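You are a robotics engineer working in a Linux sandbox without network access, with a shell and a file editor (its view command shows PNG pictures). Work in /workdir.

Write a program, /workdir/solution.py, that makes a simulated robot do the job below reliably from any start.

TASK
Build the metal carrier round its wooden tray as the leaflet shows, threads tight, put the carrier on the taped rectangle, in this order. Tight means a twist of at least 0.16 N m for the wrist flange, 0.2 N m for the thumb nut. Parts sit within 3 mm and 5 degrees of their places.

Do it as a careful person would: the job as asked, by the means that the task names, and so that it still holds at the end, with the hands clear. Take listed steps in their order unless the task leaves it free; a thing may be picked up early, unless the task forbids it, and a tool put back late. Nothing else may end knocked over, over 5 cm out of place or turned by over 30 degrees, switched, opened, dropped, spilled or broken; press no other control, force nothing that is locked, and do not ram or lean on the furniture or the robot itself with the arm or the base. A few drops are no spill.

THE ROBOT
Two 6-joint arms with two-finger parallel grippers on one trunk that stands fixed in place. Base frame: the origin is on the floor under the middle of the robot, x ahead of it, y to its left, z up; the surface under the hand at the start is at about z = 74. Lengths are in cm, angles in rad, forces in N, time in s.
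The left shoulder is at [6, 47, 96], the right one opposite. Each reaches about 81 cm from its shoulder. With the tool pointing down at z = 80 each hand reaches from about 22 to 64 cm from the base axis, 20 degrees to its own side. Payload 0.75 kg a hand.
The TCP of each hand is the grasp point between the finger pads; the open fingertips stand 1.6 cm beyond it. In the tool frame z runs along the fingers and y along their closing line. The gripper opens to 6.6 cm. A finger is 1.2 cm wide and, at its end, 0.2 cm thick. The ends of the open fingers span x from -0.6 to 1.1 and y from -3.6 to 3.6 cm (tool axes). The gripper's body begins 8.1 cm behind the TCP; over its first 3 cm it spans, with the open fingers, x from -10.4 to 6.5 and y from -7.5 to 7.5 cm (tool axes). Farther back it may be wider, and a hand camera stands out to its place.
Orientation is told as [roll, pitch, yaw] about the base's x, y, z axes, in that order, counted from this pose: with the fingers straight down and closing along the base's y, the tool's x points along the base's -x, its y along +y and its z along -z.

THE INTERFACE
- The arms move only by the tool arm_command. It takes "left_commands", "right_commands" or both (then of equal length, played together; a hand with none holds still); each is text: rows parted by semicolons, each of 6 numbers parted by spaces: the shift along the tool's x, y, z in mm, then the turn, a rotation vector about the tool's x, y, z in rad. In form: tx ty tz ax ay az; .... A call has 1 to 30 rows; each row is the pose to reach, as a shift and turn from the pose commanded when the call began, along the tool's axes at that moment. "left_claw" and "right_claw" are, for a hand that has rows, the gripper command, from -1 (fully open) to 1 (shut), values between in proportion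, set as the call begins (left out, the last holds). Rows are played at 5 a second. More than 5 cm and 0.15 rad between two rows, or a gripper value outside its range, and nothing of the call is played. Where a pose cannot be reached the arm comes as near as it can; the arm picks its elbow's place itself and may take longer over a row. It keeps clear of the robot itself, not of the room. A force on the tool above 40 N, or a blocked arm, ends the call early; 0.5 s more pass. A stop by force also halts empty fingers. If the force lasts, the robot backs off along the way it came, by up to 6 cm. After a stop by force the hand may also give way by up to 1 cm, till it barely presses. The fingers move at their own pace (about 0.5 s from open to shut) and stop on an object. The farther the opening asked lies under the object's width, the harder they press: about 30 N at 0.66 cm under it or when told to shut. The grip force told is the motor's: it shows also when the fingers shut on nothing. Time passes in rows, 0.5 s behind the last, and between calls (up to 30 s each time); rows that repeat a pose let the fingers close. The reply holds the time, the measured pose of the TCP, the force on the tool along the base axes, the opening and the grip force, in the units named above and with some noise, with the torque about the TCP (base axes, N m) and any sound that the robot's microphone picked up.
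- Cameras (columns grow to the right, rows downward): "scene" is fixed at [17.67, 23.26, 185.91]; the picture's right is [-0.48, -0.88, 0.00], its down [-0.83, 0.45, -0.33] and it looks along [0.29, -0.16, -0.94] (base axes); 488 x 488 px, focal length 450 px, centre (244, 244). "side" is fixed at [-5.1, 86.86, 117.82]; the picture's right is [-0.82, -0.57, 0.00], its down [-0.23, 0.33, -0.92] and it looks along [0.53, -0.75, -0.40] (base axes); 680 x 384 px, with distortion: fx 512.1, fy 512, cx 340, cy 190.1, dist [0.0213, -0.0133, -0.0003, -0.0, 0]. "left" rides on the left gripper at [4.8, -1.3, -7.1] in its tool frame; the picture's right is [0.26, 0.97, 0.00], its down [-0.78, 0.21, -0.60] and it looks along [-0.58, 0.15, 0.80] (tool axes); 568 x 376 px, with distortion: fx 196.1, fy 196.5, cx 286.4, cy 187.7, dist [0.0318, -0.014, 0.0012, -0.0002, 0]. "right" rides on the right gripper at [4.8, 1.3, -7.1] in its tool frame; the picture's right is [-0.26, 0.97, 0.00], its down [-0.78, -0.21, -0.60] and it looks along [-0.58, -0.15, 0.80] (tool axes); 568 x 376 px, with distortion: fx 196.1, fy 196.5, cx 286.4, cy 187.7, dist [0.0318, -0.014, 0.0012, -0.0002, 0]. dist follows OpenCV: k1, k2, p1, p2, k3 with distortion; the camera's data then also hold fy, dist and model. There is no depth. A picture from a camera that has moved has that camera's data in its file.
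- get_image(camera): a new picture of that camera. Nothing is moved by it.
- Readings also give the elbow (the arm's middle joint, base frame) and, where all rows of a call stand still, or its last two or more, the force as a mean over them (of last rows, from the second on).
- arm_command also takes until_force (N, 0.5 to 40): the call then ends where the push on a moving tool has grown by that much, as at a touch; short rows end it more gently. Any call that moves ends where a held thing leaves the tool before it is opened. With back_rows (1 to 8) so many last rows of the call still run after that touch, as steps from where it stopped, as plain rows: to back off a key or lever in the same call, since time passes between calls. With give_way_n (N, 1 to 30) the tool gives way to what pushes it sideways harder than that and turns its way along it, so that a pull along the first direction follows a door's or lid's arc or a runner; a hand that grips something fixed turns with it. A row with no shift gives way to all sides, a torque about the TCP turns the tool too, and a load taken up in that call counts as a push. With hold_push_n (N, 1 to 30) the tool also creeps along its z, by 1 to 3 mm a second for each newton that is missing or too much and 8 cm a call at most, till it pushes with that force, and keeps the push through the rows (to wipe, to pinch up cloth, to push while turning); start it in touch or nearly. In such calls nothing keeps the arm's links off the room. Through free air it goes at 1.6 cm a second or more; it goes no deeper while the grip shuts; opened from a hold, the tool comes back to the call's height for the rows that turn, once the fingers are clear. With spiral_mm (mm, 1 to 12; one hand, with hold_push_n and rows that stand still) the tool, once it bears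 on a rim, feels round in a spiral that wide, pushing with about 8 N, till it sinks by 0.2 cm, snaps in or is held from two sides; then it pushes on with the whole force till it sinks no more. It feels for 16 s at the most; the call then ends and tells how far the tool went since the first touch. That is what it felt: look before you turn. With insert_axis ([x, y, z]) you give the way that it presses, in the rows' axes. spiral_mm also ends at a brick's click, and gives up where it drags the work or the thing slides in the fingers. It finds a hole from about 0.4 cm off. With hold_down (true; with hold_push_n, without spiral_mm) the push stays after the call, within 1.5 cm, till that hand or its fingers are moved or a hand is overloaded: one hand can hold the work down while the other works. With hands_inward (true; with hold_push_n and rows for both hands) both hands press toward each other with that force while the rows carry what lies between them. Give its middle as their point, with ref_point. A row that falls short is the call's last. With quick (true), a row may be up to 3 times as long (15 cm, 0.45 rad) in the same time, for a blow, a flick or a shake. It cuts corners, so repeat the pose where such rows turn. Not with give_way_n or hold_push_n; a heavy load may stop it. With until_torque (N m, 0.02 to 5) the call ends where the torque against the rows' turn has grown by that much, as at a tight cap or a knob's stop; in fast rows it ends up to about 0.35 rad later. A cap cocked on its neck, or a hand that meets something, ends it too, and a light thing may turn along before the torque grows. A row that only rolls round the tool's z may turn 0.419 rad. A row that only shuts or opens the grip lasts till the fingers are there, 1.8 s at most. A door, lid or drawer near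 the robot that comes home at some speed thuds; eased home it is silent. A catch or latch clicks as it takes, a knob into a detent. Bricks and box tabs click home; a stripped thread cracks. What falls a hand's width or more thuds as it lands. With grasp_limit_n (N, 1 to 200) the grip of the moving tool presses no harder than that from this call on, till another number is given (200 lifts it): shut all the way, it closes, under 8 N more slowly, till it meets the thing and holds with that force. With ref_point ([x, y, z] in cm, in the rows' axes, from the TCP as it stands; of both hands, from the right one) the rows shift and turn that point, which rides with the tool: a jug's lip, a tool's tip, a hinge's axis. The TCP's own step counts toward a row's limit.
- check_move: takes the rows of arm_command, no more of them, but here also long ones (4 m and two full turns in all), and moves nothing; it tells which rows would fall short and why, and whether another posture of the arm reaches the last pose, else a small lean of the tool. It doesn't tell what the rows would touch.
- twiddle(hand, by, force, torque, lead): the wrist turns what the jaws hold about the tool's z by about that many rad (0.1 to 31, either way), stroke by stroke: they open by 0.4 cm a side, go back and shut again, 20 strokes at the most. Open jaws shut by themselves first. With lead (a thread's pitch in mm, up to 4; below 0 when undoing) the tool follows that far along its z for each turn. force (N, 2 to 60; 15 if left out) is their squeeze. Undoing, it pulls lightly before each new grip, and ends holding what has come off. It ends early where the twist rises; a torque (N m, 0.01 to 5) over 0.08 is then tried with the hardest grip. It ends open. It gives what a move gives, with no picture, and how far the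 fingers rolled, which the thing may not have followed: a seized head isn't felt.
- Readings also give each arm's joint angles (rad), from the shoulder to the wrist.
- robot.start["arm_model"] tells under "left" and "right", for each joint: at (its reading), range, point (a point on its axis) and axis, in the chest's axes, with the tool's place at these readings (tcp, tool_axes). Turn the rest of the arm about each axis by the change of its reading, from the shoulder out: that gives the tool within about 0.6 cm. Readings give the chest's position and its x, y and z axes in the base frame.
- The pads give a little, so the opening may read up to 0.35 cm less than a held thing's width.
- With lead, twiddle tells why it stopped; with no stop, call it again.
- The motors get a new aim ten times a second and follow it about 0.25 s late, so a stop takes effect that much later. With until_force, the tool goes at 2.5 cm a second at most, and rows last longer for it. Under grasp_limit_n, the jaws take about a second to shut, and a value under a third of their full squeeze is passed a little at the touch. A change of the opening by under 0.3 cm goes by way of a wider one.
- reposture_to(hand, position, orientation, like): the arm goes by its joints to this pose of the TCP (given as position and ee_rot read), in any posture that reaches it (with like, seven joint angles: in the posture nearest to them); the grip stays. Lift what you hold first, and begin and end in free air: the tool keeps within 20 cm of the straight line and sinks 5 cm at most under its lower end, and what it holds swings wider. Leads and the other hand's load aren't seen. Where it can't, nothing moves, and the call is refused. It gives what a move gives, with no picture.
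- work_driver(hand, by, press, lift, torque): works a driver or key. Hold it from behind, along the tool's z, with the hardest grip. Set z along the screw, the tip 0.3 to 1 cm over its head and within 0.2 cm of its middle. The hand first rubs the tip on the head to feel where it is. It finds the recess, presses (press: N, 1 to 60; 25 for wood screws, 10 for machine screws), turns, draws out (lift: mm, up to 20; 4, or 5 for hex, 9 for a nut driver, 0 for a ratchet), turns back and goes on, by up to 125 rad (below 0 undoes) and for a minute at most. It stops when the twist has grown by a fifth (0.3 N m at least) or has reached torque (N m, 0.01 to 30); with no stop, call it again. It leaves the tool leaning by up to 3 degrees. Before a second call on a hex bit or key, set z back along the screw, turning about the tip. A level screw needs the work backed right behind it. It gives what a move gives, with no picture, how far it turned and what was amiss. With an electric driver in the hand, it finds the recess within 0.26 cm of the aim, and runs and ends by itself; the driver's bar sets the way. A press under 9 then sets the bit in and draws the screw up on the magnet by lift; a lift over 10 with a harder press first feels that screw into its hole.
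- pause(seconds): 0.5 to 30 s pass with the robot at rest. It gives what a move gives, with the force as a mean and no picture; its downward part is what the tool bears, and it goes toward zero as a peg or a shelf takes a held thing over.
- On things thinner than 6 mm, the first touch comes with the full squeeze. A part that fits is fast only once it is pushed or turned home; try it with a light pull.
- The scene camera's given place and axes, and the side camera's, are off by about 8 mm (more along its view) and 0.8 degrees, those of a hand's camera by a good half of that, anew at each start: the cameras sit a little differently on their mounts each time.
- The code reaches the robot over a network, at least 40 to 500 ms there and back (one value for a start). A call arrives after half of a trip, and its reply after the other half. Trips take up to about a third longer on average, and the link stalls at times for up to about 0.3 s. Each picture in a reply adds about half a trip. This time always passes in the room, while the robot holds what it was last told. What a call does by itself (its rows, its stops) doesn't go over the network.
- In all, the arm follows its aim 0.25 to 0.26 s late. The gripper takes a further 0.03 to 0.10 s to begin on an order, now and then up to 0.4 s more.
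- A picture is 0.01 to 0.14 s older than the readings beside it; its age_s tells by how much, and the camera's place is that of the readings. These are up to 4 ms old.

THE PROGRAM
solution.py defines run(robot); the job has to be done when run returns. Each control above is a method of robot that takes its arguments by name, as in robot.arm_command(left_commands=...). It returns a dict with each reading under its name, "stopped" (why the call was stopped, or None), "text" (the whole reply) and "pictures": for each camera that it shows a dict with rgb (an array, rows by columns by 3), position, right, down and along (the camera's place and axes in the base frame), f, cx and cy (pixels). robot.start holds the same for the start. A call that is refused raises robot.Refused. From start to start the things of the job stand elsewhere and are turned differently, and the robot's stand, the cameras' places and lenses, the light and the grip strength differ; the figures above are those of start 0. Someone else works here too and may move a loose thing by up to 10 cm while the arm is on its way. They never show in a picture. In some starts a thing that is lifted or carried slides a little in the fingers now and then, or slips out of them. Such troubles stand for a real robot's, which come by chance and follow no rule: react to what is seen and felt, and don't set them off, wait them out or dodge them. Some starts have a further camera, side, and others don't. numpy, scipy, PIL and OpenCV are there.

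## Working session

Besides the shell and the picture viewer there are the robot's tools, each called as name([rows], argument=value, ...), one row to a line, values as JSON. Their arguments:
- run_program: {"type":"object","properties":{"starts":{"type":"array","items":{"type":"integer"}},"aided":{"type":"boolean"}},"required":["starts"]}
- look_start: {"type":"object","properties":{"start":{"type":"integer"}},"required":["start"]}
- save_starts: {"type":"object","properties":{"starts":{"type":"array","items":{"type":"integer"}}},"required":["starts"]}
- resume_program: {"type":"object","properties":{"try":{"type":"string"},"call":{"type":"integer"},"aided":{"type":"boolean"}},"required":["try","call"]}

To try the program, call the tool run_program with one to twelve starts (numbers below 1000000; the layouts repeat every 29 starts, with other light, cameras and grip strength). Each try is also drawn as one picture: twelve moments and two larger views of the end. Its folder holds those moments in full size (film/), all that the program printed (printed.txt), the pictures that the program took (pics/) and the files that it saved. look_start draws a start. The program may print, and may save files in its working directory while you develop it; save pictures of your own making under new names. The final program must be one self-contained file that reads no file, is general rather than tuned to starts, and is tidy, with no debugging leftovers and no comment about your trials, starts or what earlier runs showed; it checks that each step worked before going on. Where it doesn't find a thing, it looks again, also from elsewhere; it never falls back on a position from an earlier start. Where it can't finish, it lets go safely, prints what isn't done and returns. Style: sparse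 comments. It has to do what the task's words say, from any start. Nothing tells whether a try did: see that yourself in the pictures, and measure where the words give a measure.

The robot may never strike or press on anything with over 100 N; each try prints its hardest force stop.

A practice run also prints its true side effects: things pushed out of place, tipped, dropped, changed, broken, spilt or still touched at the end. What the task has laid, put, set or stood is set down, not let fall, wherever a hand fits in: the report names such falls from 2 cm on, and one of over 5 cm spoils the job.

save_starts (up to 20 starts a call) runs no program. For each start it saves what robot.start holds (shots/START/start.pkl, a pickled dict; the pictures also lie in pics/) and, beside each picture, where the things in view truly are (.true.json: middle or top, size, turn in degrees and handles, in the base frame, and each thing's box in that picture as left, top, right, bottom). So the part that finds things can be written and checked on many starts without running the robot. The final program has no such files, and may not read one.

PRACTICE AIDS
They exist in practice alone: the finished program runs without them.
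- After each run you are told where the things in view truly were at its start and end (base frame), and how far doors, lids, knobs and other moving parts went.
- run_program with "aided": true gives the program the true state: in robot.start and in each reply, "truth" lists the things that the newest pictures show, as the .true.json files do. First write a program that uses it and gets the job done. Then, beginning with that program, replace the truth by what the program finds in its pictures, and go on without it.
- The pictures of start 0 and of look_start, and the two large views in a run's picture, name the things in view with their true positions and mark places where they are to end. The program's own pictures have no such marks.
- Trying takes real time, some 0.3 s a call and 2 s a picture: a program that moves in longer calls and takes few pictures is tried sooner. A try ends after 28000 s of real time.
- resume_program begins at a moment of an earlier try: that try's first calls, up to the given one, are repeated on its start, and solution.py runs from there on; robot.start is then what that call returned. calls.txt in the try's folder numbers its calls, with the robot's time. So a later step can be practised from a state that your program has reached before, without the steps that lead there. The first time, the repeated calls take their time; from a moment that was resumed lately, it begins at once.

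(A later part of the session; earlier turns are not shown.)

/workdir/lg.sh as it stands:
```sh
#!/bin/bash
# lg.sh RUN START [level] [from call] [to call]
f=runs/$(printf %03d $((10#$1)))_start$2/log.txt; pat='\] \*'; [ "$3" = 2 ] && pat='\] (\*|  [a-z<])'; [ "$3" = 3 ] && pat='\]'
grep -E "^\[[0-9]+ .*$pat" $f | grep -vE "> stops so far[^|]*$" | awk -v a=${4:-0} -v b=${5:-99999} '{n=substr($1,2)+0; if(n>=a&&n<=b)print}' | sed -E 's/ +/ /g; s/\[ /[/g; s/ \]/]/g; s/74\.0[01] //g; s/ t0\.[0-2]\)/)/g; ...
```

run_program(starts=[1,3,4,6,7,8,9,10,11,12,14,16], aided=true)

```text
start 1: the program ran to its end; ended at 2774 s after 1297 calls; force stops 0; side effects: none; picture: runs/014_start1/film.png
truly, at the start (base frame, cm): carrier middle [53.2, 1.7, 82.9], turned 6.0 degrees; short wooden tray middle [40.0, 26.4, 75.1], turned 119.0 degrees; inert cartridge middle [32.6, 46.5, 75.4], turned 6.0 degrees; inert cartridge middle [36.0, 46.7, 75.4], turned 6.0 degrees; inert cartridge middle [39.4, 46.9, 75.4], turned 6.0 degrees; inert cartridge middle [42.8, 47.1, 75.4], turned 6.0 degrees; inert cartridge middle [46.2, 47.2, 75.4], turned 6.0 degrees; pierced side plate middle [66.1, 43.6, 82.5], turned -32.0 degrees; pierced side plate middle [70.4, 40.9, 82.5], turned -32.0 degrees; air cylinder head middle [57.1, -28.8, 76.3], turned 133.0 degrees; thumb nut middle [31.6, -5.7, 74.7], turned 73.0 degrees; thumb nut middle [33.7, -26.1, 74.7], turned -73.0 degrees; wrist flange middle [61.7, 23.8, 75.8], turned -106.0 degrees; blue air coupler middle [66.0, 18.2, 75.4], turned -175.0 degrees; blue air coupler middle [55.1, 31.7, 75.4], turned -58.0 degrees; taped rectangle top [42.5, -28.5, 74.0], turned -90.0 degrees
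truly, at the end (base frame, cm): carrier middle [42.3, -28.4, 82.9], turned 90.0 degrees; short wooden tray middle [41.5, -28.4, 75.5], turned 90.0 degrees; inert cartridge middle [34.7, -28.2, 75.7], turned -179.0 degrees; inert cartridge middle [38.2, -28.5, 75.7], turned 3.0 degrees; inert cartridge middle [41.4, -28.2, 75.7], turned -11.0 degrees; inert cartridge middle [45.1, -28.5, 75.7], turned 2.0 degrees; inert cartridge middle [48.4, -28.2, 75.7], turned -179.0 degrees; pierced side plate middle [41.5, -36.4, 81.9], turned -90.0 degrees; pierced side plate middle [41.6, -20.3, 81.9], turned -90.0 degrees; air cylinder head middle [41.6, -28.4, 91.7], turned -90.0 degrees; thumb nut middle [41.5, -38.1, 90.9], turned -9.0 degrees; thumb nut middle [41.6, -18.7, 90.9], turned 92.0 degrees; wrist flange middle [41.6, -28.4, 94.6], turned 75.0 degrees; blue air coupler middle [41.6, -22.9, 94.1], turned -83.0 degrees; blue air coupler middle [41.6, -33.9, 94.3], turned -80.0 degrees; taped rectangle top [42.5, -28.5, 74.0], turned -90.0 degrees
[1297 2773s p298] real 4144 cpu 124

start 3: the program ran to its end; ended at 1722 s after 1009 calls; force stops 0; side effects: none; picture: runs/014_start3/film.png
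truly, at the start (base frame, cm): carrier middle [41.9, -7.1, 82.9], turned 176.0 degrees; short wooden tray middle [39.5, 21.4, 75.1], turned -86.0 degrees; inert cartridge middle [29.9, 40.7, 75.4], turned 6.0 degrees; inert cartridge middle [33.3, 40.9, 75.4], turned 6.0 degrees; inert cartridge middle [36.7, 41.0, 75.4], turned 6.0 degrees; inert cartridge middle [40.1, 41.2, 75.4], turned 6.0 degrees; inert cartridge middle [43.5, 41.4, 75.4], turned 6.0 degrees; pierced side plate middle [53.2, 32.8, 82.5], turned 7.0 degrees; pierced side plate middle [58.2, 33.4, 82.5], turned 7.0 degrees; air cylinder head middle [47.5, -31.7, 76.3], turned 18.0 degrees; thumb nut middle [38.9, 8.7, 74.7], turned -54.0 degrees; thumb nut middle [61.2, -5.9, 74.7], turned -82.0 degrees; wrist flange middle [74.7, 33.0, 75.8], turned -74.0 degrees; blue air coupler middle [64.4, 18.8, 75.4], turned -118.0 degrees; blue air coupler middle [62.9, -30.8, 75.4], turned -31.0 degrees; taped rectangle top [42.5, -38.5, 74.0], turned -90.0 degrees
truly, at the end (base frame, cm): carrier middle [42.5, -38.6, 82.9], turned -90.0 degrees; short wooden tray middle [43.3, -38.4, 75.5], turned -90.0 degrees; inert cartridge middle [50.4, -38.3, 75.7], turned 178.0 degrees; inert cartridge middle [46.6, -38.2, 75.7], turned -178.0 degrees; inert cartridge middle [43.6, -38.2, 75.7], turned 177.0 degrees; inert cartridge middle [39.6, -38.2, 75.7], turned -2.0 degrees; inert cartridge middle [36.3, -38.3, 75.7], turned 0.0 degrees; pierced side plate middle [43.2, -30.5, 81.9], turned 90.0 degrees; pierced side plate middle [43.2, -46.6, 81.9], turned 90.0 degrees; air cylinder head middle [43.3, -38.6, 91.7], turned -90.0 degrees; thumb nut middle [43.2, -28.9, 90.9], turned 52.0 degrees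; thumb nut middle [43.2, -48.3, 90.9], turned 111.0 degrees; wrist flange middle [43.3, -38.6, 94.6], turned -86.0 degrees; blue air coupler middle [43.2, -33.1, 94.1], turned -126.0 degrees; blue air coupler middle [43.3, -44.1, 94.1], turned 70.0 degrees; taped rectangle top [42.5, -38.5, 74.0], turned -90.0 degrees
[1009 1722s p222] real 2750 cpu 96

start 4: the program ran to its end; ended at 717 s after 396 calls; force stops 0; side effects: none; picture: runs/014_start4/film.png
truly, at the start (base frame, cm): carrier middle [46.8, 5.0, 82.9], turned -90.0 degrees; short wooden tray middle [42.4, 30.8, 75.1], turned -81.0 degrees; inert cartridge middle [35.0, 49.1, 75.4], turned 10.0 degrees; inert cartridge middle [38.3, 49.6, 75.4], turned 10.0 degrees; inert cartridge middle [41.7, 50.0, 75.4], turned 10.0 degrees; inert cartridge middle [45.1, 50.5, 75.4], turned 10.0 degrees; inert cartridge middle [48.4, 51.0, 75.4], turned 10.0 degrees; pierced side plate middle [59.7, 43.3, 82.5], turned 12.0 degrees; pierced side plate middle [64.6, 44.4, 82.5], turned 12.0 degrees; air cylinder head middle [31.3, -5.1, 76.3], turned 89.0 degrees; thumb nut middle [60.6, 14.0, 74.7], turned -1.0 degrees; thumb nut middle [46.6, -21.5, 74.7], turned -11.0 degrees; wrist flange middle [65.9, 19.9, 75.8], turned 46.0 degrees; blue air coupler middle [60.3, 28.1, 75.4], turned 130.0 degrees; blue air coupler middle [62.1, -15.5, 75.4], turned -102.0 degrees; taped rectangle top [42.5, -28.5, 74.0], turned -90.0 degrees
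truly, at the end (base frame, cm): carrier middle [39.1, 25.3, 82.9], turned -87.0 degrees; short wooden tray middle [40.0, 25.2, 75.5], turned -87.0 degrees; inert cartridge middle [46.6, 25.4, 75.7], turned 5.0 degrees; inert cartridge middle [43.2, 25.3, 75.7], turned -174.0 degrees; inert cartridge middle [40.0, 25.3, 75.7], turned 6.0 degrees; inert cartridge middle [36.5, 25.2, 75.7], turned -2.0 degrees; inert cartridge middle [33.1, 24.8, 75.7], turned 3.0 degrees; pierced side plate middle [39.5, 33.4, 81.9], turned -87.0 degrees; pierced side plate middle [65.3, 46.2, 82.5], turned 13.0 degrees; air cylinder head middle [31.9, -8.0, 76.3], turned 106.0 degrees; thumb nut middle [60.6, 14.0, 74.7], turned -1.0 degrees; thumb nut middle [46.6, -21.5, 74.7], turned -11.0 degrees; wrist flange middle [65.9, 19.9, 75.8], turned 46.0 degrees; blue air coupler middle [60.3, 28.1, 75.4], turned 130.0 degrees; blue air coupler middle [62.1, -15.5, 75.4], turned -102.0 degrees; taped rectangle top [42.5, -28.5, 74.0], turned -90.0 degrees
                                         ~^^^^^^^^^^^^^^^
  File "solution.py", line 2489, in _
    say('* TROUBLE',trouble,'<'.join(x.name for x in tb[::-1] if x.name not in('_','<lambda>'))[:90]); snap(B); return f(B,trouble)
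                                                                                                                       ~^^^^^^^^^^^
  File "solution.py", line 2304, in recover
    self.find(thing)
    ~~~~~~~~~^^^^^^^
  File "solution.py", line 1592, in find
    raise Trouble(f"the {thing.name} is nowhere to be seen")
<run_path>.Trouble: the plate is nowhere to be seen

[396 716s p122] real 1126 cpu 50

start 6: the program ran to its end; ended at 715 s after 346 calls; force stops 1, the hardest at 40 N; side effects: none; picture: runs/014_start6/film.png
truly, at the start (base frame, cm): carrier middle [42.9, -10.8, 82.9], turned 93.0 degrees; short wooden tray middle [34.5, 14.0, 75.1], turned -90.0 degrees; inert cartridge middle [30.7, 32.7, 75.4], turned -1.0 degrees; inert cartridge middle [34.1, 32.5, 75.4], turned -1.0 degrees; inert cartridge middle [37.5, 32.3, 75.4], turned -1.0 degrees; inert cartridge middle [40.9, 32.1, 75.4], turned -1.0 degrees; inert cartridge middle [44.3, 31.9, 75.4], turned -1.0 degrees; pierced side plate middle [57.3, 27.1, 82.5], turned 14.0 degrees; pierced side plate middle [62.2, 28.3, 82.5], turned 14.0 degrees; air cylinder head middle [53.8, -43.6, 76.3], turned 117.0 degrees; thumb nut middle [25.3, 3.2, 74.7], turned 166.0 degrees; thumb nut middle [33.8, -32.5, 74.7], turned 84.0 degrees; wrist flange middle [52.5, 10.4, 75.8], turned -4.0 degrees; blue air coupler middle [59.3, -12.4, 75.4], turned 153.0 degrees; blue air coupler middle [29.2, -6.7, 75.4], turned 3.0 degrees; taped rectangle top [37.5, -43.5, 74.0], turned -90.0 degrees
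truly, at the end (base frame, cm): carrier middle [34.0, 8.9, 82.9], turned 36.0 degrees; short wooden tray middle [33.5, 9.5, 75.5], turned -144.0 degrees; inert cartridge middle [30.3, 15.5, 76.4], turned 122.0 degrees; inert cartridge middle [35.5, 6.9, 75.7], turned -52.0 degrees; inert cartridge middle [31.5, 12.5, 75.7], turned -52.0 degrees; inert cartridge middle [33.5, 9.6, 75.7], turned 128.0 degrees; inert cartridge middle [37.5, 4.0, 75.7], turned 128.0 degrees; pierced side plate middle [57.3, 27.1, 82.5], turned 14.0 degrees; pierced side plate middle [62.2, 28.3, 82.5], turned 14.0 degrees; air cylinder head middle [53.8, -43.6, 76.3], turned 117.0 degrees; thumb nut middle [24.9, 19.5, 74.7], turned 166.0 degrees; thumb nut middle [33.8, -32.5, 74.7], turned 84.0 degrees; wrist flange middle [52.5, 10.4, 75.8], turned -4.0 degrees; blue air coupler middle [59.3, -12.4, 75.4], turned 153.0 degrees; blue air coupler middle [46.8, 18.0, 75.4], turned 34.0 degrees; taped rectangle top [37.5, -43.5, 74.0], turned -90.0 degrees
                                     ~^^^^^^^^^^^^^^^
  File "solution.py", line 2489, in _
    say('* TROUBLE',trouble,'<'.join(x.name for x in tb[::-1] if x.name not in('_','<lambda>'))[:90]); snap(B); return f(B,trouble)
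                                                                                                                       ~^^^^^^^^^^^
  File "solution.py", line 2304, in recover
    self.find(thing)
    ~~~~~~~~~^^^^^^^
  File "solution.py", line 1592, in find
    raise Trouble(f"the {thing.name} is nowhere to be seen")
<run_path>.Trouble: the cartridge is nowhere to be seen

[346 714s p116] real 1076 cpu 56

start 7: the program ran to its end; ended at 1716 s after 903 calls; force stops 2, the hardest at 40 N; side effects: none; picture: runs/014_start7/film.png
truly, at the start (base frame, cm): carrier middle [47.6, -7.2, 82.9], turned -8.0 degrees; short wooden tray middle [38.9, 18.9, 75.1], turned -81.0 degrees; inert cartridge middle [32.4, 40.0, 75.4], turned -2.0 degrees; inert cartridge middle [35.8, 39.7, 75.4], turned -2.0 degrees; inert cartridge middle [39.1, 39.4, 75.4], turned -2.0 degrees; inert cartridge middle [42.5, 39.1, 75.4], turned -2.0 degrees; inert cartridge middle [45.9, 38.8, 75.4], turned -2.0 degrees; pierced side plate middle [54.2, 30.9, 82.5], turned -1.0 degrees; pierced side plate middle [59.2, 30.7, 82.5], turned -1.0 degrees; air cylinder head middle [71.7, -37.2, 76.3], turned 19.0 degrees; thumb nut middle [27.8, -5.6, 74.7], turned 83.0 degrees; thumb nut middle [46.3, -37.7, 74.7], turned -99.0 degrees; wrist flange middle [53.1, 13.2, 75.8], turned -158.0 degrees; blue air coupler middle [59.8, 16.5, 75.4], turned -7.0 degrees; blue air coupler middle [64.5, 8.4, 75.4], turned -31.0 degrees; taped rectangle top [42.5, -38.5, 74.0], turned -90.0 degrees
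truly, at the end (base frame, cm): carrier middle [38.2, 15.1, 82.9], turned 34.0 degrees; short wooden tray middle [37.7, 15.7, 75.5], turned -146.0 degrees; inert cartridge middle [32.3, 40.0, 75.4], turned -4.0 degrees; inert cartridge middle [35.8, 18.5, 75.7], turned -53.0 degrees; inert cartridge middle [37.5, 15.8, 75.7], turned 129.0 degrees; inert cartridge middle [41.5, 10.2, 75.7], turned 127.0 degrees; inert cartridge middle [39.6, 12.6, 75.7], turned -52.0 degrees; pierced side plate middle [31.1, 11.1, 81.9], turned 34.0 degrees; pierced side plate middle [44.6, 20.1, 81.9], turned 34.0 degrees; air cylinder head middle [37.8, 15.7, 91.7], turned -146.0 degrees; thumb nut middle [29.8, 10.3, 91.0], turned -42.0 degrees; thumb nut middle [45.9, 21.0, 90.9], turned 27.0 degrees; wrist flange middle [37.8, 15.7, 94.6], turned 149.0 degrees; blue air coupler middle [33.2, 12.6, 94.3], turned 102.0 degrees; blue air coupler middle [64.5, 8.4, 75.4], turned -31.0 degrees; taped rectangle top [42.5, -38.5, 74.0], turned -90.0 degrees
                                                            ~^^^^^^^^^^^^^^^
  File "solution.py", line 2485, in _
    r=f(B,things,seat,*a); say('* installed',seat.thing.name,mm(seat.miss(seat.thing)),loc(seat.thing)); return r
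  File "solution.py", line 2205, in install
    self.fetch([t for t in things if t.on(self.carrier)] or things, seat)
    ~~~~~~~~~~^^^^^^^^^^^^^^^^^^^^^^^^^^^^^^^^^^^^^^^^^^^^^^^^^^^^^^^^^^^
  File "solution.py", line 2088, in fetch
    raise Trouble(f"the {things[0].name} cannot be brought to its place")
<run_path>.Trouble: the coupler cannot be brought to its place

[903 1716s p184] real 2606 cpu 80

start 8: the program ran to its end; ended at 350 s after 157 calls; force stops 0; side effects: fr tray is still touched; picture: runs/014_start8/film.png
truly, at the start (base frame, cm): carrier middle [36.9, -11.9, 82.9], turned 91.0 degrees; short wooden tray middle [38.2, 15.4, 75.1], turned -85.0 degrees; inert cartridge middle [27.9, 45.8, 75.4], turned -8.0 degrees; inert cartridge middle [31.2, 45.1, 75.4], turned -8.0 degrees; inert cartridge middle [34.5, 44.5, 75.4], turned -8.0 degrees; inert cartridge middle [37.9, 43.9, 75.4], turned -8.0 degrees; inert cartridge middle [41.2, 43.2, 75.4], turned -8.0 degrees; pierced side plate middle [59.2, 35.8, 82.5], turned -17.0 degrees; pierced side plate middle [63.9, 34.3, 82.5], turned -17.0 degrees; air cylinder head middle [59.0, -42.9, 76.3], turned 61.0 degrees; thumb nut middle [52.3, 2.1, 74.7], turned 152.0 degrees; thumb nut middle [43.8, -29.5, 74.7], turned -25.0 degrees; wrist flange middle [54.2, 18.5, 75.8], turned -100.0 degrees; blue air coupler middle [57.9, -16.8, 75.4], turned -4.0 degrees; blue air coupler middle [62.7, 15.3, 75.4], turned -35.0 degrees; taped rectangle top [37.5, -33.5, 74.0], turned -90.0 degrees
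truly, at the end (base frame, cm): carrier middle [40.5, -6.6, 82.9], turned 89.0 degrees; short wooden tray middle [34.1, -6.6, 77.6], turned -90.0 degrees; inert cartridge middle [27.9, 45.8, 75.4], turned -8.0 degrees; inert cartridge middle [31.2, 45.1, 75.4], turned -8.0 degrees; inert cartridge middle [34.5, 44.5, 75.4], turned -8.0 degrees; inert cartridge middle [37.9, 43.9, 75.4], turned -8.0 degrees; inert cartridge middle [41.2, 43.2, 75.4], turned -8.0 degrees; pierced side plate middle [59.2, 35.8, 82.5], turned -17.0 degrees; pierced side plate middle [63.9, 34.3, 82.5], turned -17.0 degrees; air cylinder head middle [59.0, -42.9, 76.3], turned 61.0 degrees; thumb nut middle [52.3, 2.1, 74.7], turned 152.0 degrees; thumb nut middle [43.8, -29.5, 74.7], turned -25.0 degrees; wrist flange middle [54.2, 18.5, 75.8], turned -100.0 degrees; blue air coupler middle [57.9, -16.8, 75.4], turned -4.0 degrees; blue air coupler middle [62.7, 15.3, 75.4], turned -35.0 degrees; taped rectangle top [37.5, -33.5, 74.0], turned -90.0 degrees
on.py", line 2207, in install
    self.bring(arm, thing, seat)
    ~~~~~~~~~~^^^^^^^^^^^^^^^^^^
  File "solution.py", line 2097, in bring
    self.travel(arm, (targets[k] @ thing.rel.inv).shifted((seat.mouth + 2.3) * EZ))
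    ~~~~~~~~~~~^^^^^^^^^^^^^^^^^^^^^^^^^^^^^^^^^^^^^^^^^^^^^^^^^^^^^^^^^^^^^^^^^^^^
  File "solution.py", line 1436, in travel
    self.go(arm, goal, 2.4 if self.holding(arm) else 3.2)
    ~~~~~~~^^^^^^^^^^^^^^^^^^^^^^^^^^^^^^^^^^^^^^^^^^^^^^
  File "solution.py", line 1431, in go
    raise Trouble(f"the {arm.name} arm is held up")
<run_path>.Trouble: the left arm is held up

[157 350s p43] real 580 cpu 30

start 9: the program ran to its end; ended at 1306 s after 614 calls; force stops 19, the hardest at 40 N; side effects: fr nut0 on the floor; picture: runs/014_start9/film.png
truly, at the start (base frame, cm): carrier middle [52.9, -9.6, 82.9], turned -89.0 degrees; short wooden tray middle [48.6, 17.4, 75.1], turned -93.0 degrees; inert cartridge middle [36.9, 38.1, 75.4], turned -8.0 degrees; inert cartridge middle [40.2, 37.4, 75.4], turned -8.0 degrees; inert cartridge middle [43.6, 36.8, 75.4], turned -8.0 degrees; inert cartridge middle [46.9, 36.2, 75.4], turned -8.0 degrees; inert cartridge middle [50.2, 35.5, 75.4], turned -8.0 degrees; pierced side plate middle [59.9, 35.3, 82.5], turned 14.0 degrees; pierced side plate middle [64.7, 36.5, 82.5], turned 14.0 degrees; air cylinder head middle [65.3, -46.3, 76.3], turned -2.0 degrees; thumb nut middle [33.7, -5.2, 74.7], turned 40.0 degrees; thumb nut middle [45.9, -27.9, 74.7], turned 33.0 degrees; wrist flange middle [69.4, 23.9, 75.8], turned -14.0 degrees; blue air coupler middle [69.8, 14.2, 75.4], turned 87.0 degrees; blue air coupler middle [66.8, -15.6, 75.4], turned 88.0 degrees; taped rectangle top [47.5, -38.5, 74.0], turned -90.0 degrees
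truly, at the end (base frame, cm): carrier middle [43.7, 14.4, 82.9], turned -135.0 degrees; short wooden tray middle [44.4, 13.9, 75.5], turned -135.0 degrees; inert cartridge middle [49.1, 9.3, 75.7], turned -43.0 degrees; inert cartridge middle [39.8, 18.8, 75.7], turned -42.0 degrees; inert cartridge middle [42.2, 16.2, 75.7], turned 137.0 degrees; inert cartridge middle [46.8, 11.5, 75.7], turned 138.0 degrees; inert cartridge middle [44.4, 13.8, 75.7], turned -42.0 degrees; pierced side plate middle [50.0, 19.6, 81.9], turned 45.0 degrees; pierced side plate middle [38.4, 8.2, 81.9], turned 45.0 degrees; air cylinder head middle [44.3, 13.9, 91.7], turned 44.0 degrees; thumb nut middle [-2.9, -4.9, 0.7], turned 164.0 degrees; thumb nut middle [45.9, -27.9, 74.7], turned 33.0 degrees; wrist flange middle [69.4, 23.9, 75.8], turned -14.0 degrees; blue air coupler middle [54.9, 29.0, 75.4], turned 149.0 degrees; blue air coupler middle [66.8, -15.6, 75.4], turned 88.0 degrees; taped rectangle top [47.5, -38.5, 74.0], turned -90.0 degrees
                                           ~^^^^^^^^^^^^^^^
  File "solution.py", line 2489, in _
    say('* TROUBLE',trouble,'<'.join(x.name for x in tb[::-1] if x.name not in('_','<lambda>'))[:90]); snap(B); return f(B,trouble)
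                                                                                                                       ~^^^^^^^^^^^
  File "solution.py", line 2304, in recover
    self.find(thing)
    ~~~~~~~~~^^^^^^^
  File "solution.py", line 1592, in find
    raise Trouble(f"the {thing.name} is nowhere to be seen")
<run_path>.Trouble: the nut is nowhere to be seen

[614 1305s p174] real 1938 cpu 76

start 10: the program ran to its end; ended at 909 s after 508 calls; force stops 1, the hardest at 40 N; side effects: none; picture: runs/014_start10/film.png
truly, at the start (base frame, cm): carrier middle [49.8, -10.8, 82.9], turned 77.0 degrees; short wooden tray middle [37.9, 18.4, 75.1], turned -85.0 degrees; inert cartridge middle [29.6, 40.0, 75.4], turned 1.0 degrees; inert cartridge middle [33.0, 39.9, 75.4], turned 1.0 degrees; inert cartridge middle [36.4, 39.8, 75.4], turned 1.0 degrees; inert cartridge middle [39.8, 39.7, 75.4], turned 1.0 degrees; inert cartridge middle [43.2, 39.6, 75.4], turned 1.0 degrees; pierced side plate middle [53.8, 31.0, 82.5], turned -10.0 degrees; pierced side plate middle [58.7, 30.1, 82.5], turned -10.0 degrees; air cylinder head middle [62.6, -38.4, 76.3], turned 159.0 degrees; thumb nut middle [29.1, -3.9, 74.7], turned 86.0 degrees; thumb nut middle [28.7, -13.3, 74.7], turned 124.0 degrees; wrist flange middle [73.6, 33.5, 75.8], turned 38.0 degrees; blue air coupler middle [30.6, 5.2, 75.4], turned -117.0 degrees; blue air coupler middle [55.7, 10.1, 75.4], turned 30.0 degrees; taped rectangle top [42.5, -38.5, 74.0], turned -90.0 degrees
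truly, at the end (base frame, cm): carrier middle [40.1, 10.7, 82.9], turned 45.0 degrees; short wooden tray middle [39.8, 11.2, 75.5], turned 45.0 degrees; inert cartridge middle [29.9, 40.0, 75.4], turned 0.0 degrees; inert cartridge middle [37.6, 13.7, 75.7], turned -43.0 degrees; inert cartridge middle [40.1, 11.3, 75.7], turned 137.0 degrees; inert cartridge middle [44.5, 6.4, 75.7], turned 137.0 degrees; inert cartridge middle [42.5, 8.8, 75.7], turned -42.0 degrees; pierced side plate middle [53.8, 31.0, 82.5], turned -10.0 degrees; pierced side plate middle [58.7, 30.1, 82.5], turned -10.0 degrees; air cylinder head middle [62.6, -38.4, 76.3], turned 159.0 degrees; thumb nut middle [49.7, 39.7, 74.7], turned 90.0 degrees; thumb nut middle [47.9, 29.6, 74.7], turned -116.0 degrees; wrist flange middle [73.6, 33.5, 75.8], turned 38.0 degrees; blue air coupler middle [28.0, 23.6, 75.4], turned -28.0 degrees; blue air coupler middle [55.7, 10.1, 75.4], turned 30.0 degrees; taped rectangle top [42.5, -38.5, 74.0], turned -90.0 degrees
on.py", line 2207, in install
    self.bring(arm, thing, seat)
    ~~~~~~~~~~^^^^^^^^^^^^^^^^^^
  File "solution.py", line 2097, in bring
    self.travel(arm, (targets[k] @ thing.rel.inv).shifted((seat.mouth + 2.3) * EZ))
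    ~~~~~~~~~~~^^^^^^^^^^^^^^^^^^^^^^^^^^^^^^^^^^^^^^^^^^^^^^^^^^^^^^^^^^^^^^^^^^^^
  File "solution.py", line 1436, in travel
    self.go(arm, goal, 2.4 if self.holding(arm) else 3.2)
    ~~~~~~~^^^^^^^^^^^^^^^^^^^^^^^^^^^^^^^^^^^^^^^^^^^^^^
  File "solution.py", line 1431, in go
    raise Trouble(f"the {arm.name} arm is held up")
<run_path>.Trouble: the left arm is held up

[508 909s p135] real 1388 cpu 61

start 11: the program ran to its end; ended at 2027 s after 1141 calls; force stops 0; side effects: none; picture: runs/014_start11/film.png
truly, at the start (base frame, cm): carrier middle [41.0, -8.5, 82.9], turned -90.0 degrees; short wooden tray middle [36.1, 14.1, 75.1], turned -89.0 degrees; inert cartridge middle [26.4, 32.9, 75.4], turned 9.0 degrees; inert cartridge middle [29.8, 33.3, 75.4], turned 9.0 degrees; inert cartridge middle [33.2, 33.7, 75.4], turned 9.0 degrees; inert cartridge middle [36.6, 34.1, 75.4], turned 9.0 degrees; inert cartridge middle [39.9, 34.5, 75.4], turned 9.0 degrees; pierced side plate middle [51.4, 17.4, 82.5], turned -6.0 degrees; pierced side plate middle [56.4, 16.8, 82.5], turned -6.0 degrees; air cylinder head middle [40.6, -36.8, 76.3], turned 39.0 degrees; thumb nut middle [25.7, -15.4, 74.7], turned -13.0 degrees; thumb nut middle [57.8, -6.5, 74.7], turned -141.0 degrees; wrist flange middle [58.8, 3.8, 75.8], turned 138.0 degrees; blue air coupler middle [64.0, -13.2, 75.4], turned -74.0 degrees; blue air coupler middle [68.4, 22.0, 75.4], turned -84.0 degrees; taped rectangle top [37.5, -43.5, 74.0], turned -90.0 degrees
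truly, at the end (base frame, cm): carrier middle [37.7, -43.7, 82.9], turned -89.0 degrees; short wooden tray middle [38.5, -43.5, 75.5], turned -89.0 degrees; inert cartridge middle [45.1, -43.2, 75.7], turned 3.0 degrees; inert cartridge middle [41.9, -43.3, 75.7], turned -176.0 degrees; inert cartridge middle [38.6, -43.3, 75.7], turned 3.0 degrees; inert cartridge middle [35.0, -43.3, 75.7], turned -177.0 degrees; inert cartridge middle [31.4, -43.5, 75.7], turned 1.0 degrees; pierced side plate middle [38.3, -35.5, 81.9], turned 91.0 degrees; pierced side plate middle [38.5, -51.7, 81.9], turned 91.0 degrees; air cylinder head middle [38.4, -43.6, 91.7], turned 91.0 degrees; thumb nut middle [38.3, -34.0, 90.9], turned 15.0 degrees; thumb nut middle [38.5, -53.3, 90.9], turned -22.0 degrees; wrist flange middle [38.4, -43.6, 94.6], turned 114.0 degrees; blue air coupler middle [38.5, -49.1, 94.1], turned 23.0 degrees; blue air coupler middle [38.4, -38.1, 94.1], turned -140.0 degrees; taped rectangle top [37.5, -43.5, 74.0], turned -90.0 degrees
[1141 2027s p237] real 3284 cpu 101

start 12: the program ran to its end; ended at 633 s after 319 calls; force stops 0; side effects: none; picture: runs/014_start12/film.png
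truly, at the start (base frame, cm): carrier middle [40.6, -2.5, 82.9], turned -85.0 degrees; short wooden tray middle [35.0, 25.0, 75.1], turned -87.0 degrees; inert cartridge middle [28.3, 41.7, 75.4], turned 2.0 degrees; inert cartridge middle [31.7, 41.7, 75.4], turned 2.0 degrees; inert cartridge middle [35.1, 41.6, 75.4], turned 2.0 degrees; inert cartridge middle [38.5, 41.6, 75.4], turned 2.0 degrees; inert cartridge middle [41.9, 41.6, 75.4], turned 2.0 degrees; pierced side plate middle [55.0, 30.0, 82.5], turned 31.0 degrees; pierced side plate middle [59.3, 32.6, 82.5], turned 31.0 degrees; air cylinder head middle [60.1, -34.1, 76.3], turned -74.0 degrees; thumb nut middle [25.7, 6.1, 74.7], turned 64.0 degrees; thumb nut middle [23.7, -11.1, 74.7], turned -42.0 degrees; wrist flange middle [61.7, 16.6, 75.8], turned -29.0 degrees; blue air coupler middle [56.3, 13.5, 75.4], turned 171.0 degrees; blue air coupler middle [65.2, -16.1, 75.4], turned 164.0 degrees; taped rectangle top [37.5, -33.5, 74.0], turned -90.0 degrees
truly, at the end (base frame, cm): carrier middle [34.7, 16.5, 82.9], turned -99.0 degrees; short wooden tray middle [35.3, 16.4, 75.5], turned 81.0 degrees; inert cartridge middle [28.3, 41.7, 75.4], turned 2.0 degrees; inert cartridge middle [31.7, 41.7, 75.4], turned 2.0 degrees; inert cartridge middle [35.1, 41.6, 75.4], turned 2.0 degrees; inert cartridge middle [38.6, 41.7, 75.4], turned 1.0 degrees; inert cartridge middle [29.0, 17.7, 75.7], turned -6.0 degrees; pierced side plate middle [55.0, 30.0, 82.5], turned 31.0 degrees; pierced side plate middle [59.3, 32.6, 82.5], turned 31.0 degrees; air cylinder head middle [60.1, -34.1, 76.3], turned -74.0 degrees; thumb nut middle [50.8, 23.3, 74.7], turned -54.0 degrees; thumb nut middle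 [23.7, -11.1, 74.7], turned -42.0 degrees; wrist flange middle [61.7, 16.6, 75.8], turned -29.0 degrees; blue air coupler middle [56.3, 13.5, 75.4], turned 171.0 degrees; blue air coupler middle [65.2, -16.1, 75.4], turned 164.0 degrees; taped rectangle top [37.5, -33.5, 74.0], turned -90.0 degrees
                                     ~^^^^^^^^^^^^^^^
  File "solution.py", line 2489, in _
    say('* TROUBLE',trouble,'<'.join(x.name for x in tb[::-1] if x.name not in('_','<lambda>'))[:90]); snap(B); return f(B,trouble)
                                                                                                                       ~^^^^^^^^^^^
  File "solution.py", line 2304, in recover
    self.find(thing)
    ~~~~~~~~~^^^^^^^
  File "solution.py", line 1592, in find
    raise Trouble(f"the {thing.name} is nowhere to be seen")
<run_path>.Trouble: the cartridge is nowhere to be seen

[319 632s p121] real 952 cpu 54

start 14: the program ran to its end; ended at 607 s after 328 calls; force stops 1, the hardest at 43 N; side effects: none; picture: runs/014_start14/film.png
truly, at the start (base frame, cm): carrier middle [41.3, -8.9, 82.9], turned -86.0 degrees; short wooden tray middle [38.1, 16.0, 75.1], turned -102.0 degrees; inert cartridge middle [25.9, 41.5, 75.4], turned 0.0 degrees; inert cartridge middle [29.3, 41.4, 75.4], turned 0.0 degrees; inert cartridge middle [32.7, 41.2, 75.4], turned 0.0 degrees; inert cartridge middle [36.1, 41.0, 75.4], turned 0.0 degrees; inert cartridge middle [39.5, 40.8, 75.4], turned 0.0 degrees; pierced side plate middle [54.6, 30.6, 82.5], turned 10.0 degrees; pierced side plate middle [59.5, 31.4, 82.5], turned 10.0 degrees; air cylinder head middle [37.5, -40.1, 76.3], turned -121.0 degrees; thumb nut middle [26.0,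 -16.0, 74.7], turned 126.0 degrees; thumb nut middle [60.3, -20.7, 74.7], turned -138.0 degrees; wrist flange middle [53.2, 12.2, 75.8], turned -168.0 degrees; blue air coupler middle [53.1, 41.6, 75.4], turned 54.0 degrees; blue air coupler middle [59.4, 18.5, 75.4], turned -178.0 degrees; taped rectangle top [37.5, -38.5, 74.0], turned -90.0 degrees
truly, at the end (base frame, cm): carrier middle [34.9, 16.1, 82.9], turned -101.0 degrees; short wooden tray middle [35.7, 15.8, 75.5], turned -101.0 degrees; inert cartridge middle [42.1, 14.5, 75.7], turned -9.0 degrees; inert cartridge middle [39.0, 15.2, 75.7], turned 173.0 degrees; inert cartridge middle [35.8, 15.6, 75.7], turned -7.0 degrees; inert cartridge middle [32.5, 16.2, 75.7], turned 171.0 degrees; inert cartridge middle [29.2, 17.1, 75.7], turned -7.0 degrees; pierced side plate middle [30.9, 16.8, 77.0], turned 80.0 degrees; pierced side plate middle [59.5, 31.5, 82.5], turned 10.0 degrees; air cylinder head middle [37.5, -40.1, 76.3], turned -121.0 degrees; thumb nut middle [26.0, -16.0, 74.7], turned 126.0 degrees; thumb nut middle [60.3, -20.7, 74.7], turned -138.0 degrees; wrist flange middle [53.2, 12.2, 75.8], turned -168.0 degrees; blue air coupler middle [53.1, 41.6, 75.4], turned 54.0 degrees; blue air coupler middle [59.4, 18.5, 75.4], turned -178.0 degrees; taped rectangle top [37.5, -38.5, 74.0], turned -90.0 degrees
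                                         ~^^^^^^^^^^^^^^^
  File "solution.py", line 2489, in _
    say('* TROUBLE',trouble,'<'.join(x.name for x in tb[::-1] if x.name not in('_','<lambda>'))[:90]); snap(B); return f(B,trouble)
                                                                                                                       ~^^^^^^^^^^^
  File "solution.py", line 2304, in recover
    self.find(thing)
    ~~~~~~~~~^^^^^^^
  File "solution.py", line 1592, in find
    raise Trouble(f"the {thing.name} is nowhere to be seen")
<run_path>.Trouble: the plate is nowhere to be seen

[328 607s p101] real 952 cpu 43

start 16: the program ran to its end; ended at 684 s after 371 calls; force stops 0; side effects: none; picture: runs/014_start16/film.png
truly, at the start (base frame, cm): carrier middle [38.3, -15.9, 82.9], turned -93.0 degrees; short wooden tray middle [36.6, 15.7, 75.1], turned -87.0 degrees; inert cartridge middle [28.9, 41.7, 75.4], turned -7.0 degrees; inert cartridge middle [32.2, 41.1, 75.4], turned -7.0 degrees; inert cartridge middle [35.6, 40.5, 75.4], turned -7.0 degrees; inert cartridge middle [38.9, 40.0, 75.4], turned -7.0 degrees; inert cartridge middle [42.3, 39.4, 75.4], turned -7.0 degrees; pierced side plate middle [52.4, 34.6, 82.5], turned -16.0 degrees; pierced side plate middle [57.2, 33.2, 82.5], turned -16.0 degrees; air cylinder head middle [58.0, -25.7, 76.3], turned -79.0 degrees; thumb nut middle [23.5, -13.7, 74.7], turned 89.0 degrees; thumb nut middle [56.0, 1.2, 74.7], turned 41.0 degrees; wrist flange middle [57.8, 14.4, 75.8], turned -133.0 degrees; blue air coupler middle [70.0, 28.9, 75.4], turned 0.0 degrees; blue air coupler middle [59.7, -11.1, 75.4], turned -150.0 degrees; taped rectangle top [37.5, -38.5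, 74.0], turned -90.0 degrees
truly, at the end (base frame, cm): carrier middle [33.7, 14.8, 82.9], turned -110.0 degrees; short wooden tray middle [34.2, 14.6, 75.5], turned -110.0 degrees; inert cartridge middle [29.2, 41.6, 75.4], turned -8.0 degrees; inert cartridge middle [39.8, 42.5, 75.4], turned -7.0 degrees; inert cartridge middle [34.4, 14.4, 75.7], turned 157.0 degrees; inert cartridge middle [31.0, 15.7, 75.7], turned 162.0 degrees; inert cartridge middle [27.7, 17.1, 75.7], turned -19.0 degrees; pierced side plate middle [52.4, 34.6, 82.5], turned -16.0 degrees; pierced side plate middle [57.2, 33.2, 82.5], turned -16.0 degrees; air cylinder head middle [58.0, -25.7, 76.3], turned -79.0 degrees; thumb nut middle [23.5, -13.7, 74.7], turned 89.0 degrees; thumb nut middle [56.0, 1.2, 74.7], turned 41.0 degrees; wrist flange middle [57.8, 14.4, 75.8], turned -133.0 degrees; blue air coupler middle [70.0, 28.9, 75.4], turned 0.0 degrees; blue air coupler middle [59.7, -11.1, 75.4], turned -150.0 degrees; taped rectangle top [37.5, -38.5, 74.0], turned -90.0 degrees
                                     ~^^^^^^^^^^^^^^^
  File "solution.py", line 2489, in _
    say('* TROUBLE',trouble,'<'.join(x.name for x in tb[::-1] if x.name not in('_','<lambda>'))[:90]); snap(B); return f(B,trouble)
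                                                                                                                       ~^^^^^^^^^^^
  File "solution.py", line 2304, in recover
    self.find(thing)
    ~~~~~~~~~^^^^^^^
  File "solution.py", line 1592, in find
    raise Trouble(f"the {thing.name} is nowhere to be seen")
<run_path>.Trouble: the cartridge is nowhere to be seen

[371 684s p123] real 1065 cpu 58
```

```bash
cd /workdir; sed -e 's/L:cart[^ ]* //g' dry_all.txt | cut -c1-330; for s in 1 3 11; do echo == $s; W=150 ./lg.sh 14 $s 1 | grep -E "STEP|TROUBLE|END|wrench|click"; done
```

```text
0 cpu 4 t 38 maxs 57.4 | L:tray/45(1) | !the carrier has no free way FAIL room for building Trouble('the carrier has no free way')
1 cpu 8 t 697 maxs 58.4 | L:tray/15(0) | L:carr/-15(1) | S2(42,21,66) | L:plat/30(3) L:plat/-30s-18e2(11) | R:head/15(0) L:head/-15(0) | R:nut/-15(0) L:nut(0) R:nut/15(0) L:nut(0) | L:flan/25(0) L:flan(0) | L:coup(0) L:coup/35(1) L:coup(0) | R:carr/15(1) |
2 cpu 8 t 601 maxs 57.5 | L:tray/15(0) | L:nut(0) L:carr/-15(1) | S2(41,23,-97) | L:plat(1) L:plat/15(2) | R:head/15(0) L:head/-15(0) | L:nut(0) R:nut/-15(0) L:nut(0) | L:flan/35(2) L:flan(0) | L:coup(0) !the coupler cannot be brought to its place FAIL the couplers Trouble('the coupler cannot be brought to its place')
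3 cpu 6 t 726 maxs 57.6 | L:tray/30(1) | L:nut(0) R:carr/15(2) | S2(39,15,-124) | L:plat(1) L:plat/-15(1) | R:head(0) L:head/-30(1) | L:nut(0) R:nut/42(2) L:nut(1) | L:flan/42(3) L:flan(0) | L:coup/-30(1) L:coup(0) R:coup/-15(0) L:coup(0) | R:carr/30(2) |
4 cpu 8 t 686 maxs 58.5 | L:tray(0) | R:head(0) L:carr(1) | S2(41,24,-90) | L:plat/15(1) L:plat/45(5) | L:head/-30(1) | L:nut/-30(1) L:nut(0) R:nut/-15(0) L:nut(0) | L:flan/35(1) L:flan(0) | L:coup(2) R:coup/-30(1) L:coup(0) | R:carr/-15(2) |
5 cpu 8 t 37 maxs 56.5 | L:tray/45(1) | !there is no place to build the carrier FAIL room for building Trouble('there is no place to build the carrier')
6 cpu 11 t 731 maxs 58.3 | L:tray/30(2) | L:nut(0) L:coup/-15(0) L:carr(1) | S2(35,9,33) | L:plat/-15(1) L:plat/30(2) | R:head(0) L:head/-30(2) | L:nut(0) R:nut(0) L:nut(2) | L:flan/42(3) L:flan(0) | L:coup/15(0) L:coup(0) R:coup/-30(1) L:coup(2) | R:carr/30(3) |
7 cpu 8 t 704 maxs 58.7 | L:tray/30(1) | L:flan/15(0) L:coup/42(3) R:carr(1) | S2(40,15,37) | L:plat(1) L:plat/-15(2) | R:head/-30(2) L:head/-30(1) | L:nut(2) R:nut(0) L:nut(0) | L:flan(0) | L:coup(0) L:coup/25(1) L:coup(0) | R:carr/30(2) |
8 cpu 10 t 699 maxs 57.7 | L:tray/-30(2) | L:carr(1) | S2(36,18,91) | L:plat(2) L:plats12e2(9) | R:head(0) L:head/-15(0) | L:nut/-30(1) L:nut(0) R:nut(0) L:nut(0) | L:flan(1) | L:coup/-30(1) L:coup(0) R:coup/25(0) L:coup(0) | R:carr(1) |
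9 cpu 12 t 819 maxs 59.0 | L:tray/-45(2) | L:coup/48(4) R:carr(1) | S2(44,13,-134) | L:plat/-15(1) L:plat/-30(4) | R:head/-15(1) L:head/-45(3) | L:nut/15(0) L:nut(0) R:nut(0) L:nut/-15(0) L:nut(0) | L:flan/42(2) L:flan(0) | L:coup/15(0) L:coup(0) R:coup/42(2) L:coup/-15(0) L:coup(0) | R:carr/30(2) |
10 cpu 11 t 744 maxs 58.3 | L:nut/-30(1) R:carr/30(1) | L:tray/15(0) | L:coup(0) L:nut/15(0) L:coup/25(1) R:carr/30(1) | S2(40,13,47) | L:plat(1) L:plat/-15(3) | R:head/15(0) L:head/-45(2) | L:nut(0) L:nut(1) | L:flan/42(2) L:flan(0) | L:coup(0) L:coup(0) | R:carr/30(2) |
11 cpu 12 t 725 maxs 59.0 | L:tray/15(1) | L:nut/35(2) R:carr/15(1) | S2(35,10,-105) | L:plat/15(1) L:plat/30(2) | R:head(0) L:head/-30(1) | L:nut(0) R:nut/35(1) L:nut(2) | L:flan/42(2) L:flan(0) | L:coup/35(2) L:coup(0) R:coup/35(2) L:coup(1) | R:carr/15(1) |
12 cpu 10 t 717 maxs 56.3 | L:tray/-15(0) | L:nut/15(0) R:carr(1) | S2(37,17,-100) | L:plat(1) L:plat/15(1) | R:head(1) L:head/-15(0) | L:nut(0) R:nut(0) L:nut(0) | L:flan/-30(1) L:flan(0) | L:coup/25(0) L:coup(0) R:coup/35(1) L:coup(0) | R:carr/15(1) |
13 cpu 5 t 40 maxs 56.8 | L:tray/30(1) | !there is no place to build the carrier FAIL room for building Trouble('there is no place to build the carrier')
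15 cpu 2 t 0 maxs 0.0 | !there is no place to build the carrier FAIL room for the tray Trouble('there is no place to build the carrier')
14 cpu 10 t 678 maxs 57.2 | L:tray/30(1) | L:carr(1) | S2(36,17,-101) | L:plat(1) L:plat/15(1) | R:head(0) L:head/-15(0) | R:nut(0) L:nut(0) R:nut/25(0) L:nut(0) | L:flan/-15(0) L:flan(0) | L:coup(0) L:coup/25(0) L:coup(0) | R:carr/15(1) |
16 cpu 10 t 719 maxs 57.4 | L:tray/30(2) | R:carr/15(1) | S2(36,15,-108) | L:plat(1) L:plat(1) | R:head/15(1) L:head/-30(1) | L:nut/42(2) L:nut(0) R:nut(0) L:nut(0) | L:flan/25(1) L:flan(0) | L:coup/35(1) L:coup(0) R:coup/-30(1) L:coup(0) | R:carr/15(1) |
17 cpu 8 t 752 maxs 58.2 | L:tray(0) | L:nut(0) L:carr/-15(2) | S2(42,24,81) | L:plat/30(2) L:plat/30s-12e2(9) | R:head/15(5) L:head/-15(0) | L:nut(0) R:nut/-15(0) L:nut(0) | L:flan/42(3) L:flan(0) | L:coup/25(1) L:coup(0) L:coup/25(0) L:coup(0) | R:carr(2) |
18 cpu 7 t 687 maxs 57.5 | L:tray/45(2) | L:coup(0) R:carr(1) | S2(41,15,43) | L:plat/-30(2) L:plat/45(4) | R:head/15(0) L:head/30(1) | R:nut(0) L:nut(0) R:nut(0) L:nut(0) | L:flan/42(4) L:flan(0) | L:coup(0) L:coup(0) | R:carr(1) |
19 cpu 4 t 158 maxs 56.2 | L:flan/-15(0) L:nut/35(1) R:coup/-30(1) R:carr/15(1) | L:tray/30(1) | !there is no place to build the carrier FAIL room for building Trouble('there is no place to build the carrier')
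20 cpu 8 t 626 maxs 58.0 | L:tray/15(0) | L:nut(0) R:carr(1) | S2(41,18,-117) | L:plat/-15(1) L:plat/30(2) | R:head/-45(3) L:head/-15(1) | L:nut(0) R:nut/-15(0) L:nut(0) | L:flan/35(1) L:flan(0) | L:coup/25(0) L:coup(0) !the coupler cannot be brought to its place FAIL the couplers Trouble('the coupler cannot be brought to its pl
21 cpu 11 t 798 maxs 58.4 | L:nut/-30(1) R:carr/-15(2) | L:tray/-30(1) | R:carr/-15(2) | S2(39,9,-133) | L:plat/-15(1) L:plat/-30(2) | R:head(0) L:head/45(3) | L:nut(0) R:nut(0) L:nut/-30(1) L:nut(0) | L:flan/42(3) L:flan(0) | L:coup/42(4) L:coup(0) L:coup/35(2) L:coup(0) | R:carr/30(2) |
22 cpu 8 t 712 maxs 57.6 | L:tray(0) | L:carr(1) | S2(41,22,84) | L:plat/30(2) L:plat/30s-12e2(10) | R:head/-30(1) L:head/-15(0) | R:nut/15(0) L:nut(0) R:nut/-15(0) L:nut(0) | L:flan/25(0) L:flan(0) | L:coup/35(3) L:coup(0) L:coup/35(1) L:coup(0) | R:carr(1) |
23 cpu 10 t 736 maxs 57.4 | L:tray/15(0) | R:carr/15(1) | S2(40,15,-119) | L:plats-18e2(10) L:plat/-15s29e2(15) | R:head(0) L:head/-30(1) | R:nut/15(0) L:nut(0) R:nut/15(0) L:nut(0) | R:flan/-30(1) L:flan(1) | L:coup/-15(0) L:coup(0) R:coup/35(1) L:coup(1) | R:carr/15(2) |
24 cpu 10 t 719 maxs 58.0 | L:tray/30(2) | L:nut/-15(0) R:carr/15(1) | S2(39,13,-133) | L:plat/-15(1) L:plat/45(4) | R:head/15(1) L:head/-30(1) | L:nut(0) R:nut/-15(0) L:nut(1) | R:flan/42(2) L:flan(1) | L:coup/-30(2) L:coup(0) L:coup/35(2) L:coup(0) | R:carr/30(3) |
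26 cpu 6 t 480 maxs 57.5 | L:tray/30(1) | L:coup(0) R:carr/15(1) | S2(36,13,-133) | L:plat(1) L:plat(1) | R:head(0) L:head/-30(1) | R:nut/15(0) L:nut(0) !the nut cannot be brought to its place FAIL the thumb nuts Trouble('the nut cannot be brought to its place')
25 cpu 9 t 611 maxs 57.8 | L:tray/15(0) | L:nut(0) L:carr(1) | S2(41,16,52) | L:plat(1) L:plat/-15(1) | R:head(0) L:head/-30(2) | L:nut(0) L:nut(0) | L:flan(0) | L:coup(0) L:coup/25(1) L:coup(0) | R:carr(2) |
27 cpu 10 t 707 maxs 57.1 | L:tray/15(0) | L:carr(1) | S2(37,19,-85) | L:plat(1) L:plat(1) | R:head(0) L:head/15(0) | L:nut(0) R:nut(0) L:nut(0) | R:flan/-30(1) L:flan(0) | L:coup/25(1) L:coup(0) R:coup/42(2) L:coup(0) | R:carr(1) |
28 cpu 10 t 723 maxs 57.1 | L:tray(0) | L:carr(1) | S2(35,18,-93) | L:plat(1) L:plat/15(1) | R:head/15(1) L:head/-15(0) | R:nut(0) L:nut(0) R:nut(0) L:nut(0) | L:flan/42(3) L:flan(0) | L:coup/-15(0) L:coup(0) L:coup/35(1) L:coup(0) | R:carr/15(1) |
== 1
[0 0s p0] * STEP 0 finding the parts
[46 113s p21] * STEP 1 room for the tray
[46 113s p21] * STEP 2 the tray
[86 200s p31] * STEP 3 room for building
[105 251s p36] * STEP 4 the cartridges
[229 499s p66] * STEP 5 the side plates
[454 995s p113] * TROUBLE the plate does not go into its place insert<install<persist
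[700 1498s p179] * TROUBLE the plate does not sit right inspect<install<persist
[730 1554s p189] * STEP 6 the head
[792 1692s p203] * STEP 7 the thumb nuts
[995 2164s p239] * TROUBLE the fingers do not get round the nut come_to<poise<wrench<tighten<persist
[1019 2211s p240] * wrench nut 0.31 True T[-9.7 -0.04 16.9] y-99 t0 H17.7 t0
[1032 2238s p242] * wrench nut 0.29 True T[9.73 0.07 16.9] y3 t0 H17.7 t0
[1033 2238s p243] * STEP 8 the flange
[1122 2440s p260] * TROUBLE the fingers do not get round the flange come_to<poise<wrench<tighten<persist
[1138 2469s p261] * wrench flange 0.34 True T[-0.05 0.01 20.6] y-15 t0 H17.7 t0
[1139 2469s p262] * STEP 9 the couplers
[1162 2514s p266] * click True w1.39 F[8. -9. -8.] T[-5.58 0.06 20.1] y-170 t0
[1206 2600s p275] * click False w1.37 F[0. -0. -7.] T[5.46 0.05 20.4] y-174 t0
[1223 2626s p276] * click True w1.37 F[13. -8. -4.] T[5.46 0.05 20.1] y-173 t0
[1227 2632s p277] * STEP 10 the carrier onto the rectangle
[1297 2773s p298] * END []
== 3
[0 0s p0] * STEP 0 finding the parts
[40 100s p17] * STEP 1 room for the tray
[40 100s p17] * STEP 2 the tray
[86 169s p31] * STEP 3 room for building
[118 229s p39] * STEP 4 the cartridges
[330 581s p84] * STEP 5 the side plates
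[389 671s p104] * STEP 6 the head
[452 785s p118] * STEP 7 the thumb nuts
[677 1179s p162] * TROUBLE the fingers do not get round the nut come_to<poise<wrench<tighten<persist
[696 1204s p163] * wrench nut 0.25 True T[-9.74 -0.02 16.9] y142 t0 H17.7 t0
[712 1227s p165] * wrench nut 0.27 True T[9.67 -0.04 16.9] y-159 t0 H17.7 t0
[713 1227s p166] * STEP 8 the flange
[813 1407s p183] * TROUBLE the fingers do not get round the flange come_to<poise<wrench<tighten<persist
[835 1437s p185] * wrench flange 0.54 True T[0.04 0.03 20.6] y4 t0 H17.7 t0
[836 1437s p186] * STEP 9 the couplers
[869 1492s p193] * TROUBLE the head is not where it should be measure<sight<align<insert<install<persist
[887 1518s p196] * click False w1.38 F[5. -3. -3.] T[-5.46 0.02 20.6] y-37 t0
[895 1528s p197] * click False w1.38 F[4. -3. -4.] T[-5.46 0.02 20.5] y-37 t0
[909 1544s p198] * click True w1.37 F[14. -13. -5.] T[-5.43 0.11 20.1] y-36 t0
[954 1622s p207] * click False w1.41 F[2. -2. -5.] T[5.54 0.04 20.4] y161 t0
[963 1633s p208] * click True w1.41 F[11. -14. -5.] T[5.54 0.04 20.1] y160 t0
[967 1638s p209] * STEP 10 the carrier onto the rectangle
[1009 1722s p222] * END []
== 11
[0 0s p0] * STEP 0 finding the parts
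[43 93s p19] * STEP 1 room for the tray
[43 93s p19] * STEP 2 the tray
[51 110s p20] * TROUBLE the fingers miss the tray grasp<take<fetch<install<persist
[61 121s p22] * TROUBLE the fingers miss the tray grasp<take<fetch<install<persist
[92 170s p32] * STEP 3 room for building
[128 250s p41] * STEP 4 the cartridges
[258 476s p73] * STEP 5 the side plates
[343 618s p95] * STEP 6 the head
[377 691s p103] * TROUBLE the carrier is not where it should be measure<sight<align<insert<install<persist
[457 832s p116] * STEP 7 the thumb nuts
[668 1232s p150] * wrench nut 0.16 True T[-9.69 0.09 16.9] y104 t0 H17.7 t0
[691 1264s p152] * wrench nut 0.33 True T[-9.63 -0.02 16.9] y105 t0 H17.7 t0
[709 1295s p154] * wrench nut 0.29 True T[9.68 0.04 16.9] y67 t0 H17.7 t0
[710 1295s p155] * STEP 8 the flange
[713 1303s p156] * TROUBLE the flange is not where it should be measure<come_to<grasp<take<relay<<genexpr><fetch<install<persist
[804 1465s p176] * TROUBLE the fingers do not get round the flange come_to<poise<wrench<tighten<persist
[825 1496s p177] * wrench flange 0.33 True T[-0.07 0.08 20.6] y-157 t0 H17.7 t0
[826 1496s p178] * STEP 9 the couplers
[856 1554s p186] * TROUBLE the head is not where it should be measure<sight<align<insert<install<persist
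[881 1608s p194] * click False w1.40 F[2. -2. -6.] T[-5.59 0.04 20.5] y-52 t1
[894 1623s p195] * click False w1.40 F[3. -4. -3.] T[-5.59 0.04 20.6] y-52 t1
[910 1642s p196] * click False w1.40 F[4. -3. -4.] T[-5.59 0.04 20.4] y-52 t0
[924 1665s p197] * click False w1.40 F[3. -4. -8.] T[-5.59 0.04 20.5] y-52 t0
[934 1677s p198] * click False w1.40 F[2. -2. -6.] T[-5.59 0.04 20.4] y-52 t0
[947 1693s p199] * click False w1.40 F[4. -4. -4.] T[-5.59 0.04 20.4] y-52 t0
[967 1725s p201] * click False w1.40 F[2. -3. -5.] T[-5.59 0.04 20.5] y-51 t0
[992 1762s p203] * click False w1.40 F[-1. 3. -4.] T[-6.06 -0.12 21.2] y-51 t4
[1007 1779s p204] * click True w1.40 F[10. -12. -5.] T[-5.59 0.04 20.1] y-51 t1
[1071 1900s p215] * click True w1.42 F[6. -11. -8.] T[5.54 0.06 20.1] y112 t1
[1075 1905s p216] * STEP 10 the carrier onto the rectangle
[1141 2027s p237] * END []
```

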